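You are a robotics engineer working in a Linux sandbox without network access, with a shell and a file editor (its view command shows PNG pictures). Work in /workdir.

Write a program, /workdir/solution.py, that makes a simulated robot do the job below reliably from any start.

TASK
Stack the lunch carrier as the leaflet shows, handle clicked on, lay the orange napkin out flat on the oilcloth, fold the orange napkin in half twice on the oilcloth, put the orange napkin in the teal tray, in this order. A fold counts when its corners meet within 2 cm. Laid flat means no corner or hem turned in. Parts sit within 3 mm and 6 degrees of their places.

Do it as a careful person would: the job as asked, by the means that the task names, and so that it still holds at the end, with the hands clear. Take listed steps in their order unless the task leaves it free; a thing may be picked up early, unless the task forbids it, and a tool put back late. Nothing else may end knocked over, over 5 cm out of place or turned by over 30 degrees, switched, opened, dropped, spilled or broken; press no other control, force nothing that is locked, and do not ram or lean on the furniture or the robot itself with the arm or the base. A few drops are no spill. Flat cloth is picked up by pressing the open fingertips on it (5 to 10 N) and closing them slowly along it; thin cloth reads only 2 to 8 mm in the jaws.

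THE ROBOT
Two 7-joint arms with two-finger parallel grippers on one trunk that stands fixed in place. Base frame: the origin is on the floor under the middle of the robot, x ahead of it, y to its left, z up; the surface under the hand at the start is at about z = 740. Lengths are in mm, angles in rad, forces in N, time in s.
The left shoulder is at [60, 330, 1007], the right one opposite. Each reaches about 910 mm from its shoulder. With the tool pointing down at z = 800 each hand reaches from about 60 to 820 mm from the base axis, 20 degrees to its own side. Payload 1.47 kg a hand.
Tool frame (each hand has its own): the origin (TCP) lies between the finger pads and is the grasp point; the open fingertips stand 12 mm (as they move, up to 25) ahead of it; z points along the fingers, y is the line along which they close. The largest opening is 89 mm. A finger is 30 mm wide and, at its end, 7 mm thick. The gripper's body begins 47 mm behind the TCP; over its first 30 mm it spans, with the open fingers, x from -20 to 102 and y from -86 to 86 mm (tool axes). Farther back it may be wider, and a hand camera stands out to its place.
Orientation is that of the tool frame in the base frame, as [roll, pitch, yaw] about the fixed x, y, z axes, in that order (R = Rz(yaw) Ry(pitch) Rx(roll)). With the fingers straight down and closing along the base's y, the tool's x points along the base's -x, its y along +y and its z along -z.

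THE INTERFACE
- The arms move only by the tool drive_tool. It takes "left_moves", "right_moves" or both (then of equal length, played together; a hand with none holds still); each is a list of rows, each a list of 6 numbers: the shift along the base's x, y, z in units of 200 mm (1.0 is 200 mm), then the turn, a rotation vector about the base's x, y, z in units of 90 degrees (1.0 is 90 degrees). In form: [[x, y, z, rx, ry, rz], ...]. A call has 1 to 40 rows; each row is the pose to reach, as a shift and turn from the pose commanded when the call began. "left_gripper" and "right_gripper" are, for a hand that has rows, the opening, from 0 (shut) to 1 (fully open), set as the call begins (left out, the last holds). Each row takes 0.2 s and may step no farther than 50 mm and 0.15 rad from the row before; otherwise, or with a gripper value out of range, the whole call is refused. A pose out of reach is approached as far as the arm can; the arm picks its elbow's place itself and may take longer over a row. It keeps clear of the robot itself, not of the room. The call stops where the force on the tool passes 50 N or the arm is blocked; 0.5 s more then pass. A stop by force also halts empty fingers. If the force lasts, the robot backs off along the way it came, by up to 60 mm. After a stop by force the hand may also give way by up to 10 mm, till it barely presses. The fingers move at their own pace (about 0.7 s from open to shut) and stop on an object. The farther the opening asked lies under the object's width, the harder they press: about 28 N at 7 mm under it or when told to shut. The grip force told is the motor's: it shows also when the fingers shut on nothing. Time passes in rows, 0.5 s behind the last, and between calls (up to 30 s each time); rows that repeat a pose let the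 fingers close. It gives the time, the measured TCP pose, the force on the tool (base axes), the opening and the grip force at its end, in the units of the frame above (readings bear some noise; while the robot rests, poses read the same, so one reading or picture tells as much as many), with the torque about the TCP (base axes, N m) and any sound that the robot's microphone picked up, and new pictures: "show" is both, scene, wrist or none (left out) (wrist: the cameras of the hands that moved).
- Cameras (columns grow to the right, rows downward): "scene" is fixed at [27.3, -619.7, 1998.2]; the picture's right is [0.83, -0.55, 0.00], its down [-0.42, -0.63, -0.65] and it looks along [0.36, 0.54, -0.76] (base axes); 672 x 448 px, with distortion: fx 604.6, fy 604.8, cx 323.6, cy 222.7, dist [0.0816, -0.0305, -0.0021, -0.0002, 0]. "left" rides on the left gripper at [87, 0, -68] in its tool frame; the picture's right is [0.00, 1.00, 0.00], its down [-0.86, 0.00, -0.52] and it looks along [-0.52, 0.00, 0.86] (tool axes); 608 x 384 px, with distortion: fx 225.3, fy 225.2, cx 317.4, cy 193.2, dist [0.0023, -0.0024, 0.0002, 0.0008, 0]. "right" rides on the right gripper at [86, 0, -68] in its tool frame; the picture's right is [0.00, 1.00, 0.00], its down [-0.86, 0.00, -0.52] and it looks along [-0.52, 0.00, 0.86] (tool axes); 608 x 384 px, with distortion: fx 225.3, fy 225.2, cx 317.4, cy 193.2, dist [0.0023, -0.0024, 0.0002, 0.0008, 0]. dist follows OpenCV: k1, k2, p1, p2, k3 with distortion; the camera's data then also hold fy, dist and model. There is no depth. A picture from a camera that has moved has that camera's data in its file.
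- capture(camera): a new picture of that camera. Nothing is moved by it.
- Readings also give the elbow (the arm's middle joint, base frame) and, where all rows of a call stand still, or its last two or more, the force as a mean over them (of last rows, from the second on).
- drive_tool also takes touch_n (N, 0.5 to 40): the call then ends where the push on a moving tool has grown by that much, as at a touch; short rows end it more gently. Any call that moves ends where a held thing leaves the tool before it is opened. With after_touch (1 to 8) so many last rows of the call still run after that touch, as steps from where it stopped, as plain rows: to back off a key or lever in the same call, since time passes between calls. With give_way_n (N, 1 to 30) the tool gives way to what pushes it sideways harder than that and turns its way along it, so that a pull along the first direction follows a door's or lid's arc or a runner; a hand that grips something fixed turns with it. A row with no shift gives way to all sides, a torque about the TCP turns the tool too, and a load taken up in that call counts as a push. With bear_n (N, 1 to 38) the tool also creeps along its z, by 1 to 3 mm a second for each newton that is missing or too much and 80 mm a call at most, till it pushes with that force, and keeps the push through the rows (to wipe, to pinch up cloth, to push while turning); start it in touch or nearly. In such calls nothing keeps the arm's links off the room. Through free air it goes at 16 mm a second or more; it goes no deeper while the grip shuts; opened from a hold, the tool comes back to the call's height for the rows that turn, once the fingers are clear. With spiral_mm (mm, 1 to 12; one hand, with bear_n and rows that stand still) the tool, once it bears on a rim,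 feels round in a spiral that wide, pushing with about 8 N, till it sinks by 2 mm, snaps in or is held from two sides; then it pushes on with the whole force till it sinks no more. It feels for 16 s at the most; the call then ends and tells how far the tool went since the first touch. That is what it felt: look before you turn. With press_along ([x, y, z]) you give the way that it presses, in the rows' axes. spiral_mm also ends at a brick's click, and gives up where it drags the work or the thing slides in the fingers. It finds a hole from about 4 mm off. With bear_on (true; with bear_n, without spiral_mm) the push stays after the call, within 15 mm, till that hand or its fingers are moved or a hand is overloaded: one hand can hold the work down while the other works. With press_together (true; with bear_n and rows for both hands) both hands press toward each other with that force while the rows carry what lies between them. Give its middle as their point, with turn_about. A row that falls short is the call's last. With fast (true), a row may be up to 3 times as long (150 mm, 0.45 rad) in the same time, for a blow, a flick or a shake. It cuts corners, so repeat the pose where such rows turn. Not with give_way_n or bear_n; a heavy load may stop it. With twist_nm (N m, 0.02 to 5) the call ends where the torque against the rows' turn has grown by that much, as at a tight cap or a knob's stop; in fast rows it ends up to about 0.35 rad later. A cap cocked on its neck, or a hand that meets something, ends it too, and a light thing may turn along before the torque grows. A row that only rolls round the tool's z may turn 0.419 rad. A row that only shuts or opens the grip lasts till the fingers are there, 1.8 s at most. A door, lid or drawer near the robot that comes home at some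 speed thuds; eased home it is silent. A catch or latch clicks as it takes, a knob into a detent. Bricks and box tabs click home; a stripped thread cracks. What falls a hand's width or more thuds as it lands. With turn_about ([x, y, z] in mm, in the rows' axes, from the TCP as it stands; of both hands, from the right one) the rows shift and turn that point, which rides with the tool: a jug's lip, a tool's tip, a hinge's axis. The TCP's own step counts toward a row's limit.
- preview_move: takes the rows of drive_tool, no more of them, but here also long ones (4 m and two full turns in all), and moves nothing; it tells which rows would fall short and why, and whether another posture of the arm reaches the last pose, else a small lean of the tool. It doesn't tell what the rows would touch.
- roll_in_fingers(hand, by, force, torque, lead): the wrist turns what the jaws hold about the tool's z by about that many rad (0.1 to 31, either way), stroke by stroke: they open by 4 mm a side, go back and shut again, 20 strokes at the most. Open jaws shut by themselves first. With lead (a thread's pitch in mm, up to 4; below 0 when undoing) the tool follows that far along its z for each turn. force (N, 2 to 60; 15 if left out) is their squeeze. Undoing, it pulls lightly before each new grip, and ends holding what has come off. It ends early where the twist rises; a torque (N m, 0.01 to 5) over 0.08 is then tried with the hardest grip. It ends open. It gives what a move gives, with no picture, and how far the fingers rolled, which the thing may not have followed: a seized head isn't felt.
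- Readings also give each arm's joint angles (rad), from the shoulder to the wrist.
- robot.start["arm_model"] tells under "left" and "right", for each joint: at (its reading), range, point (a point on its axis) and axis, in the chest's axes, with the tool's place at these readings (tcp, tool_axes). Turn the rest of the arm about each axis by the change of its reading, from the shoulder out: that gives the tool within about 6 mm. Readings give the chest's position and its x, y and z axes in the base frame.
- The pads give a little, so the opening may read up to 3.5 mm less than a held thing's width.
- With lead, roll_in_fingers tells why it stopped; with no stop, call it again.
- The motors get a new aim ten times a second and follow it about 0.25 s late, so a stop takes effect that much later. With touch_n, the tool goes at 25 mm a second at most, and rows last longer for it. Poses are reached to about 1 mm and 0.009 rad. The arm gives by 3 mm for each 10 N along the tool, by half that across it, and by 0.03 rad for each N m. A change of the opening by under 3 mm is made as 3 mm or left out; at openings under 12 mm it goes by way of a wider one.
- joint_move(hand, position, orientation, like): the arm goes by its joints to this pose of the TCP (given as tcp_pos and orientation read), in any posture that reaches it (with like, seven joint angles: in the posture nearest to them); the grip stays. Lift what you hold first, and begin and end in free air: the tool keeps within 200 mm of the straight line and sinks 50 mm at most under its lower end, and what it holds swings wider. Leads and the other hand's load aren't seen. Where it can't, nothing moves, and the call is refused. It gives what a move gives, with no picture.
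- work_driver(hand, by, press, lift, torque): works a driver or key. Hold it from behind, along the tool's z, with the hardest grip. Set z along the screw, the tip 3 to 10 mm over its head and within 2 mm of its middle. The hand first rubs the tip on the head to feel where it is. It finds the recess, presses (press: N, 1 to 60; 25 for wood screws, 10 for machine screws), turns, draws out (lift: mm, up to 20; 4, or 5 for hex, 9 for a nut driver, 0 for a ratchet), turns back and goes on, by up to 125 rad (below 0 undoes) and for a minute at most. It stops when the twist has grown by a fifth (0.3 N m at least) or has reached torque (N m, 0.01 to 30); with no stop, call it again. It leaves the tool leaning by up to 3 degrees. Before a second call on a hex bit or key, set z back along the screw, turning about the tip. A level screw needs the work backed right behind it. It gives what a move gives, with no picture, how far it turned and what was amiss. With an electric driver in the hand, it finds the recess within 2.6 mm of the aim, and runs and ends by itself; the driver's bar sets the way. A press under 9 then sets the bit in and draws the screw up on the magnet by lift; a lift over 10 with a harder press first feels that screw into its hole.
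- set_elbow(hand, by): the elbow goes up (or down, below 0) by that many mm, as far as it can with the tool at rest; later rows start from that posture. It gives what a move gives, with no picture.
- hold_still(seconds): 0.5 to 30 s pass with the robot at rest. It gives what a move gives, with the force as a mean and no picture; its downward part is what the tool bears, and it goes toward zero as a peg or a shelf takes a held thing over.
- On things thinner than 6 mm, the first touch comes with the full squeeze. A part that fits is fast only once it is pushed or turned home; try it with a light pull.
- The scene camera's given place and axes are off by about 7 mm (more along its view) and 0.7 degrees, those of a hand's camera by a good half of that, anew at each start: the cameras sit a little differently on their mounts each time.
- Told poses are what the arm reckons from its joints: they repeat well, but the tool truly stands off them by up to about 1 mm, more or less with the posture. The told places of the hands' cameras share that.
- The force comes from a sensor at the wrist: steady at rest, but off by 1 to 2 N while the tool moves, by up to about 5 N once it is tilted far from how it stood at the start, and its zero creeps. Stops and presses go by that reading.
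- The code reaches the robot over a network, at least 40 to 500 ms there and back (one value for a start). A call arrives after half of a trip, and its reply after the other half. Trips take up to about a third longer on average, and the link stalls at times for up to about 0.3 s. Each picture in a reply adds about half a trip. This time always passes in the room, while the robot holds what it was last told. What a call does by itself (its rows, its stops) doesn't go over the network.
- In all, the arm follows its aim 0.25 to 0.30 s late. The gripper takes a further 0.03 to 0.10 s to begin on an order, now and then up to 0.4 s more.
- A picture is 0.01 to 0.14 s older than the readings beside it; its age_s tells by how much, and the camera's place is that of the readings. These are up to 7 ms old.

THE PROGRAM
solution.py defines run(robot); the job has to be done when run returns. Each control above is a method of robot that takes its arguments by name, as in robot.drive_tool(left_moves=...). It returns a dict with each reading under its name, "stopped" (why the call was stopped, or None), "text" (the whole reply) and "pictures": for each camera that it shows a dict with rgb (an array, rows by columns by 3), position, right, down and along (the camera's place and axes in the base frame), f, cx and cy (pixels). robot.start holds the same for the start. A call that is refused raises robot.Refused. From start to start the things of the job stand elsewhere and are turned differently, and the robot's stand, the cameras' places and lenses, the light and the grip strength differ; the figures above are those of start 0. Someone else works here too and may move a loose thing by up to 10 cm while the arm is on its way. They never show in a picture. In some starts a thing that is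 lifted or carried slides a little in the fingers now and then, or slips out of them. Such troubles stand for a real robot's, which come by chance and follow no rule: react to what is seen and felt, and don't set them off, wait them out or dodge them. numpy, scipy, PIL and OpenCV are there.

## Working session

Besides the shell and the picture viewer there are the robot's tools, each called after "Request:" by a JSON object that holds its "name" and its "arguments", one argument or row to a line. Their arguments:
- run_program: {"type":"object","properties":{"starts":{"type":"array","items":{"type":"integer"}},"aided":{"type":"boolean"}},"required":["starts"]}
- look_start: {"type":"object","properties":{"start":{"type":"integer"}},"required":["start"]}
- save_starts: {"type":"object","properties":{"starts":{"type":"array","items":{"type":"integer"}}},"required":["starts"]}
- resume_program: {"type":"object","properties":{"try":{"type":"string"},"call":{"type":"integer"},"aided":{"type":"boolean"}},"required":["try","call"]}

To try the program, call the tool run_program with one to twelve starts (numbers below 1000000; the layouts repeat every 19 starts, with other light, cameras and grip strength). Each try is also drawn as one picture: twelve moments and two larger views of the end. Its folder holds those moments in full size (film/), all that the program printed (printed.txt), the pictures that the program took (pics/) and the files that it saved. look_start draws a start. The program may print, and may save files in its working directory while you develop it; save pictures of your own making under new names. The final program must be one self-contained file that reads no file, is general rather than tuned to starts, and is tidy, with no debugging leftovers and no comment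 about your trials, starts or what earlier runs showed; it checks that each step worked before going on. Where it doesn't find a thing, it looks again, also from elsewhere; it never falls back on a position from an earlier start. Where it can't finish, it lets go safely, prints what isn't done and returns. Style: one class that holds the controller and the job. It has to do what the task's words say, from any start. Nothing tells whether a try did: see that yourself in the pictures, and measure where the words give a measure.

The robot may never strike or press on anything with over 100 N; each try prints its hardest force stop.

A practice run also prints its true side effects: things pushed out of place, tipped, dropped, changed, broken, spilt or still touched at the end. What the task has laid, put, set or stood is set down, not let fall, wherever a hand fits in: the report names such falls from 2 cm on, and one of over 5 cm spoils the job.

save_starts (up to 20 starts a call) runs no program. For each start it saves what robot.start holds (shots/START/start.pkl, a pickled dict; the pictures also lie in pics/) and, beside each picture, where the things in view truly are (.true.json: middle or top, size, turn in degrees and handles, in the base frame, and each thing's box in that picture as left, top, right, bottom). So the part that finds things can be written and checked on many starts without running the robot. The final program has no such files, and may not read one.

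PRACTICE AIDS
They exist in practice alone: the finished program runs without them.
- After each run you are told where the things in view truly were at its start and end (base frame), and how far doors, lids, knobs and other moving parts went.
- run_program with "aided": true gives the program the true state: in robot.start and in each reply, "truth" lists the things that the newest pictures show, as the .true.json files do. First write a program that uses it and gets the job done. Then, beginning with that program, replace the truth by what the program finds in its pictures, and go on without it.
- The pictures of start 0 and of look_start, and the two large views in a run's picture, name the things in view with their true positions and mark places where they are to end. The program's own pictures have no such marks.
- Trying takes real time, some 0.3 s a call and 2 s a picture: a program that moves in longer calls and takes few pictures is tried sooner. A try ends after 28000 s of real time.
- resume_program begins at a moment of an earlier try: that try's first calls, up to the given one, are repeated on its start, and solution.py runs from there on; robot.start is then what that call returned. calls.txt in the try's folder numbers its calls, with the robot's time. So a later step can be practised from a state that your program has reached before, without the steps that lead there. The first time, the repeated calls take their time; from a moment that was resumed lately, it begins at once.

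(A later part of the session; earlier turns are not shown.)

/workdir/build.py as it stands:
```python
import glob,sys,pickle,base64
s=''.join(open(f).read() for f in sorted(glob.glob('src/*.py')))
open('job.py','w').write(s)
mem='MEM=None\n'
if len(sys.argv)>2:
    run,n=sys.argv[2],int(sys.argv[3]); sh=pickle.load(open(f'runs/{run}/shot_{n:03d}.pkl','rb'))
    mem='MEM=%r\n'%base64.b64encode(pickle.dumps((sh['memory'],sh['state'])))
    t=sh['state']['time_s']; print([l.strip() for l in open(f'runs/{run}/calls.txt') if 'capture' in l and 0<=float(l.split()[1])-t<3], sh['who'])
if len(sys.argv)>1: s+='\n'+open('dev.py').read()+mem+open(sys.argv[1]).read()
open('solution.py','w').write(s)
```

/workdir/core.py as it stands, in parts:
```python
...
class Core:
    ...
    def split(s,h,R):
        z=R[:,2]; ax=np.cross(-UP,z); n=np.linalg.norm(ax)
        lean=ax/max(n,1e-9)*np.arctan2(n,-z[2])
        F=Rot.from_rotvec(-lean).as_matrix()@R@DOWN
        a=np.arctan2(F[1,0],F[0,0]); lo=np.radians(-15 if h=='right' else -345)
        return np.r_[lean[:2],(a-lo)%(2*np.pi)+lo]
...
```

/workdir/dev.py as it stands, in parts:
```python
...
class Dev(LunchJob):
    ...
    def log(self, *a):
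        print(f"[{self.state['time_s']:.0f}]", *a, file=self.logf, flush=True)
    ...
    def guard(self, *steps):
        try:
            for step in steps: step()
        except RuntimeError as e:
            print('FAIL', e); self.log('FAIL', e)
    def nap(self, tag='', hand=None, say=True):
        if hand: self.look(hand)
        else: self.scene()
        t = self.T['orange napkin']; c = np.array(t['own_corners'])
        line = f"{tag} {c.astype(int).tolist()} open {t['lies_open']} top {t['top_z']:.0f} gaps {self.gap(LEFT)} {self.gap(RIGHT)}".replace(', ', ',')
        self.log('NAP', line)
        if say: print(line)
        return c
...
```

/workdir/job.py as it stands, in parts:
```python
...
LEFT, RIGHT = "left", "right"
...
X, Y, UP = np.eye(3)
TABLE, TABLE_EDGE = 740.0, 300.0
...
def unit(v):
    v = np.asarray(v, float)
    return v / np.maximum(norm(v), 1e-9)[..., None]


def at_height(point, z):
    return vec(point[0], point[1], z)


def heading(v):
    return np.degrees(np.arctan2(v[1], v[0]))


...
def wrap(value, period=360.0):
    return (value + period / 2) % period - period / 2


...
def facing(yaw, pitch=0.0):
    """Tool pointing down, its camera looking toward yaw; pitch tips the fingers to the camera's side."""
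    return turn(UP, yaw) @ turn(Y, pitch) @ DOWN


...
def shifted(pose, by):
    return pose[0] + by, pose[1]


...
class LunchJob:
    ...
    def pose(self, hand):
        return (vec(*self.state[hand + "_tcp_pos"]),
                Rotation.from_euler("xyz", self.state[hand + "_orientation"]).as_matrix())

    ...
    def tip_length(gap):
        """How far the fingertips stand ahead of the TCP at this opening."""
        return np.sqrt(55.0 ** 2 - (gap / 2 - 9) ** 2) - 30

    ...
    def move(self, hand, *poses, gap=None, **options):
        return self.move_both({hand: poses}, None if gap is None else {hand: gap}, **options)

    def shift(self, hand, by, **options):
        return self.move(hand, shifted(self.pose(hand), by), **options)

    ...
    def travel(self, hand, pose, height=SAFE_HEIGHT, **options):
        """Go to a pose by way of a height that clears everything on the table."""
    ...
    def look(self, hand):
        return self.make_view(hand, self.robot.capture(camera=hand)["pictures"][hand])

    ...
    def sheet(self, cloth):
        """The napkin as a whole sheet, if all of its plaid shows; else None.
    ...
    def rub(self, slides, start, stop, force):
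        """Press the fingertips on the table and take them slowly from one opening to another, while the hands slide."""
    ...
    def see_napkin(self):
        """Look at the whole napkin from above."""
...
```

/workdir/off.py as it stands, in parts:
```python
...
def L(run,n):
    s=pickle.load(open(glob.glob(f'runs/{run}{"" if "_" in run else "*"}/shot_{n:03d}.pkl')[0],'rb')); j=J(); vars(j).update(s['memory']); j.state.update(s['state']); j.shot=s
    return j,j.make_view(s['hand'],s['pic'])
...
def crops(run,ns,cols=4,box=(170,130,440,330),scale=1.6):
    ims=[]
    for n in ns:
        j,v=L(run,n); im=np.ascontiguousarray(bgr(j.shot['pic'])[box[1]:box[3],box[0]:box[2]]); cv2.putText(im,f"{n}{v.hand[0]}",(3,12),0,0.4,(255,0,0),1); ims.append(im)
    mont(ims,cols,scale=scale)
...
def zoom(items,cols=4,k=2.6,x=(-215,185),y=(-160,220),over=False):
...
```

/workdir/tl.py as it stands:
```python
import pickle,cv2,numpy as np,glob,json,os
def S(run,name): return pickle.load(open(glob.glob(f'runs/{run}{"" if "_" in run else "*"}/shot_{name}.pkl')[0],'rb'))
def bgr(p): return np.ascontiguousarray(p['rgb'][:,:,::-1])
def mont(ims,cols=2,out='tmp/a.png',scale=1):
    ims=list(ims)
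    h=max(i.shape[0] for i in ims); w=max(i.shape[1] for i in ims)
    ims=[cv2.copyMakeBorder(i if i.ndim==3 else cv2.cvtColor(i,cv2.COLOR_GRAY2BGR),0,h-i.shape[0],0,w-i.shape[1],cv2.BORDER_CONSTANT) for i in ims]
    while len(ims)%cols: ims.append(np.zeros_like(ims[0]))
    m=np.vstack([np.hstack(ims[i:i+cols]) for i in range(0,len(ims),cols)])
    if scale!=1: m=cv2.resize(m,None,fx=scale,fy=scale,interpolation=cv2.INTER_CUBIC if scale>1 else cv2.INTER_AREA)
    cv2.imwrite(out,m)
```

View /workdir/tmp/a.png

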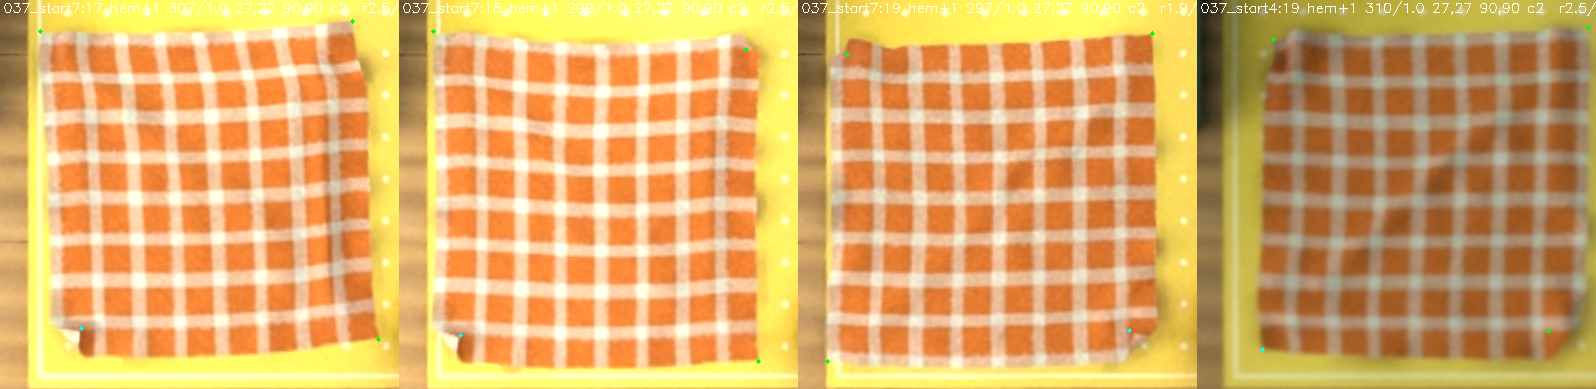

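```bash
cd /workdir && cat > exp.py <<'EOF'

def run(robot):
    j=Dev(robot); O=j.oilcloth[0]
    def ideal(s,q):
        block=np.rot90(s.middles,-q)[-2:,-2:]; outs=unit(block[1,1]-block[(0,1),(1,0)])
        return block[1,1]+s.margins[[q,(q+1)%4]]@outs,-unit(outs.sum(0))
    def act(c,inward,depth,gaps,force):
        """inner finger at depth; gaps in turn"""
        p=c+(depth-gaps[0]/2)*inward; yaw=min((heading(inward)+90,heading(inward)-90),key=lambda y:abs(wrap(y-180)))
        R=facing(yaw); pose=(at_height(p,TABLE)-j.tip_length(0)*R[:,2],R)
        j.travel(LEFT,shifted(pose,45*UP),pose[0][2]+60,gap=gaps[0]); j.look(LEFT); j.move(LEFT,shifted(pose,15*UP)); j.move(LEFT,shifted(pose,-8*UP),touch_n=3,step=10)
        for a,b in zip(gaps,gaps[1:]): j.rub({LEFT:(a-b)/2*inward},a,b,force); j.look(LEFT)
        j.shift(LEFT,45*UP,rest=2); j.look(LEFT); j.nap('act')
    def main():
        c=j.see_napkin(); s=j.sheet(c); j.nap('start'); cs=[ideal(s,q) for q in range(4)]
        nl=max(cs,key=lambda c:c[0]@(-1,1,0)); fr=max(cs,key=lambda c:c[0]@(1,-1,0)); print(nl,fr)
        act(*nl,54,(4,62),4)
        act(*fr,66,(50,8,66),4)
        s=j.sheet(j.see_napkin()); print(s and s.flaw)
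    j.guard(main)
EOF
python build.py exp.py 037_start7 18
```

```text
['268 494.4 s capture'] see_napkin/look_down/look_at
```

Request:
{"name": "resume_program", "arguments": {
  "try": "037_start7",
  "call": 268,
  "aided": true
}}

```text
start 7: the program ran to its end; ended at 533 s after 38 calls; force stops 0; side effects: none; picture: runs/038_start7/film.png
truly, at the start (base frame, mm): lunch carrier middle [548.0, -80.0, 835.0], turned -90.0 degrees; red lunch pot middle [391.0, -10.0, 767.0], turned 99.0 degrees; yellow lunch pot middle [702.0, -80.0, 767.0], turned -90.0 degrees; carrier lid middle [469.0, -231.0, 754.0], turned -90.0 degrees; lunch spoon middle [638.0, -263.0, 746.0], turned 90.0 degrees; carrier handle middle [668.0, -197.0, 755.0], turned -8.0 degrees; orange napkin middle [466.0, 505.0, 767.0], its own corners [[504.0, 518.0, 740.0], [508.0, 402.0, 741.0], [527.0, 498.0, 767.0], [362.0, 567.0, 742.0]], 19% lying open; oilcloth top [540.0, 220.0, 740.0], turned -90.0 degrees; lunch tray top [690.0, 540.0, 744.0], turned -90.0 degrees; blue stave middle [568.0, -445.0, 814.0], turned -90.0 degrees; white stave middle [568.0, -523.0, 814.0], turned -90.0 degrees; red stave middle [568.0, -367.0, 814.0], turned -90.0 degrees; white stave middle [614.0, -445.0, 814.0], turned -90.0 degrees; red stave middle [614.0, -523.0, 814.0], turned -90.0 degrees; tension hoop middle [444.0, -433.0, 748.0], turned -60.0 degrees; blue stave middle [614.0, -367.0, 814.0], turned -90.0 degrees
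truly, at the end (base frame, mm): lunch carrier middle [548.0, -80.0, 835.0], turned -90.0 degrees; red lunch pot middle [391.0, -10.0, 767.0], turned 99.0 degrees; yellow lunch pot middle [702.0, -80.0, 767.0], turned -90.0 degrees; carrier lid middle [469.0, -231.0, 754.0], turned -90.0 degrees; lunch spoon middle [638.0, -263.0, 746.0], turned 90.0 degrees; carrier handle middle [668.0, -197.0, 755.0], turned -8.0 degrees; orange napkin middle [515.0, 252.0, 742.0], its own corners [[676.0, 403.0, 741.0], [640.0, 130.0, 741.0], [363.0, 95.0, 741.0], [372.0, 400.0, 760.0]], 96% lying open; oilcloth top [540.0, 220.0, 740.0], turned -90.0 degrees; lunch tray top [698.0, 567.0, 744.0], turned -95.0 degrees; blue stave middle [568.0, -445.0, 814.0], turned -90.0 degrees; white stave middle [568.0, -523.0, 814.0], turned -90.0 degrees; tension hoop middle [444.0, -433.0, 748.0], turned -60.0 degrees; red stave middle [568.0, -367.0, 814.0], turned -90.0 degrees; red stave middle [660.0, -445.0, 814.0], turned -90.0 degrees; white stave middle [660.0, -367.0, 814.0], turned -90.0 degrees; stave board middle [615.0, -445.0, 750.0], turned -90.0 degrees
start [[680,403,741],[663,105,741],[366,93,741],[391,377,754]] open 0.96 top 754 gaps 0.0 45.0
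(array([369.9, 394.6, 742. ]), array([ 0.7, -0.7, -0. ])) (array([674.6,  93.1, 742. ]), array([-0.7,  0.7, -0. ]))
act [[676,403,741],[663,105,741],[363,95,741],[370,402,760]] open 0.97 top 760 gaps 62.0 45.0
act [[676,403,741],[640,130,741],[363,95,741],[372,400,760]] open 0.96 top 761 gaps 65.7 45.0
None
```

```bash
cd /workdir; python -c "
from off import *
crops('038_start7',range(1,9),cols=4,box=(170,90,470,320),scale=1.2)
"
```

```text
(no output)
```

View /workdir/tmp/a.png

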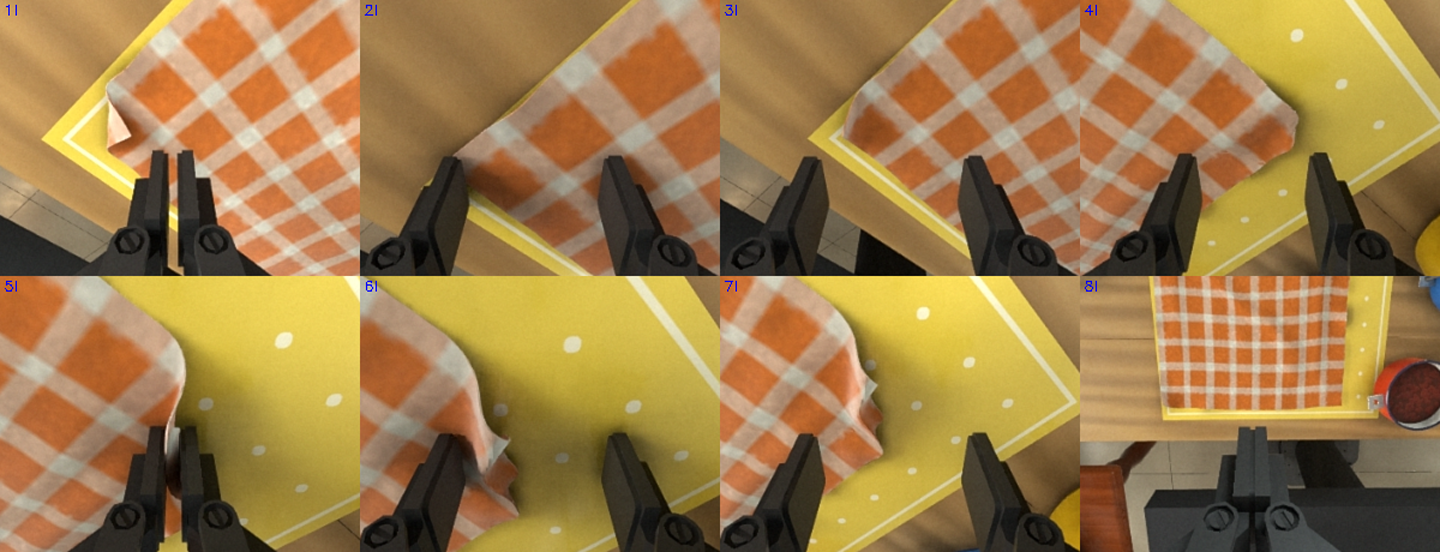

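```bash
cd /workdir; grep -h "FOLD\|QUAD" runs/037_start{0,6,8,13}/log.txt | cut -c1-170; python -c "
from off import *
import re
it=[]
for k in (0,6,8,13):
    r=f'037_start{k}'; ns=[int(l.split('shot')[1]) for l in open(f'runs/{r}/log.txt') if 'QUAD' in l]
    it.append([(r,ns[0]-1 if L(r,ns[0])[0].state['time_s']-L(r,ns[0]-1)[0].state['time_s']>15 else ns[0]-2),(r,ns[0]),(r,ns[1])])
zoom([it[k][i] for i in range(3) for k in range(4)],cols=4,k=1.8,x=(-215,165),y=(-165,215))
"
```

```text
[392] FOLD f1  r1.9/0 l1.9/0 d [5,6,308,311,313,316] top 754 open 0.5 [[-109,179,3],[-110,-133,3],[-104,-136,2],[-108,174,1]]
[401] QUAD [315.8 156.7 299.7 155.2] shot 17
[438] FOLD f2 28,60  l2.7/0 d [9,11,14,18,19,29] top 762 open 0.27 [[-102,101,1],[-99,111,6],[-111,104,3],[-114,86,1]]
[442] QUAD [170.9 161.5 160.  156.1] shot 18
[472] FOLD tray slow0  l2.3/1 d [15,30,157,171,179,194] top 790 open 0.31 [[90,197,8],[105,354,6],[95,376,24],[92,183,1]]
[478] QUAD [122.3 219.9 194.1 281.5] shot 19
[464] FOLD f1  r2.3/0 l2.3/0 d [8,10,296,303,306,313] top 753 open 0.5 [[-107,-147,1],[-125,158,1],[-129,165,3],[-109,-137,4]]
[472] QUAD [152.4 308.3 156.3 305.3] shot 20
[508] FOLD f2 28,60  l3.1/0 d [1,10,12,13,20,21] top 761 open 0.26 [[-112,104,5],[-111,103,4],[-99,105,1],[-91,109,6]]
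[512] QUAD [169.9 155.4 155.9 151.5] shot 21
[542] FOLD tray slow1  l2.7/0 d [11,15,17,172,175,179] top 782 open 0.26 [[87,380,17],[91,373,9],[104,202,26],[100,377,24]]
[547] QUAD [122.3 233.8 168.1 153.4] shot 22
[313] FOLD f1  r2.4/0 l2.0/0 d [8,24,298,299,310,311] top 761 open 0.5 [[-109,180,1],[-110,-129,1],[-108,-130,9],[-102,168,21]]
[321] QUAD [310.5 153.8 304.9 156.1] shot 14
[352] FOLD f2 34,46  l3.1/0 d [9,23,33,39,55,60] top 776 open 0.27 [[-125,69,1],[-121,102,1],[-118,107,9],[-118,47,1]]
[356] QUAD [166.1 201.4 148.1 144.3] shot 15
[766] FOLD f1  r2.3/0 l2.3/0 d [3,7,307,308,314,315] top 753 open 0.5 [[-107,186,4],[-109,179,7],[-108,-128,3],[-111,-127,1]]
[776] QUAD [313.2 152.7 303.1 157.8] shot 20
[813] FOLD f2 14,66  l3.3/1 d [7,11,17,32,43,49] top 767 open 0.26 [[-125,78,1],[-88,101,1],[-85,107,4],[-97,94,1]]
[819] QUAD [180.  155.5 152.4 156.2] shot 21
```

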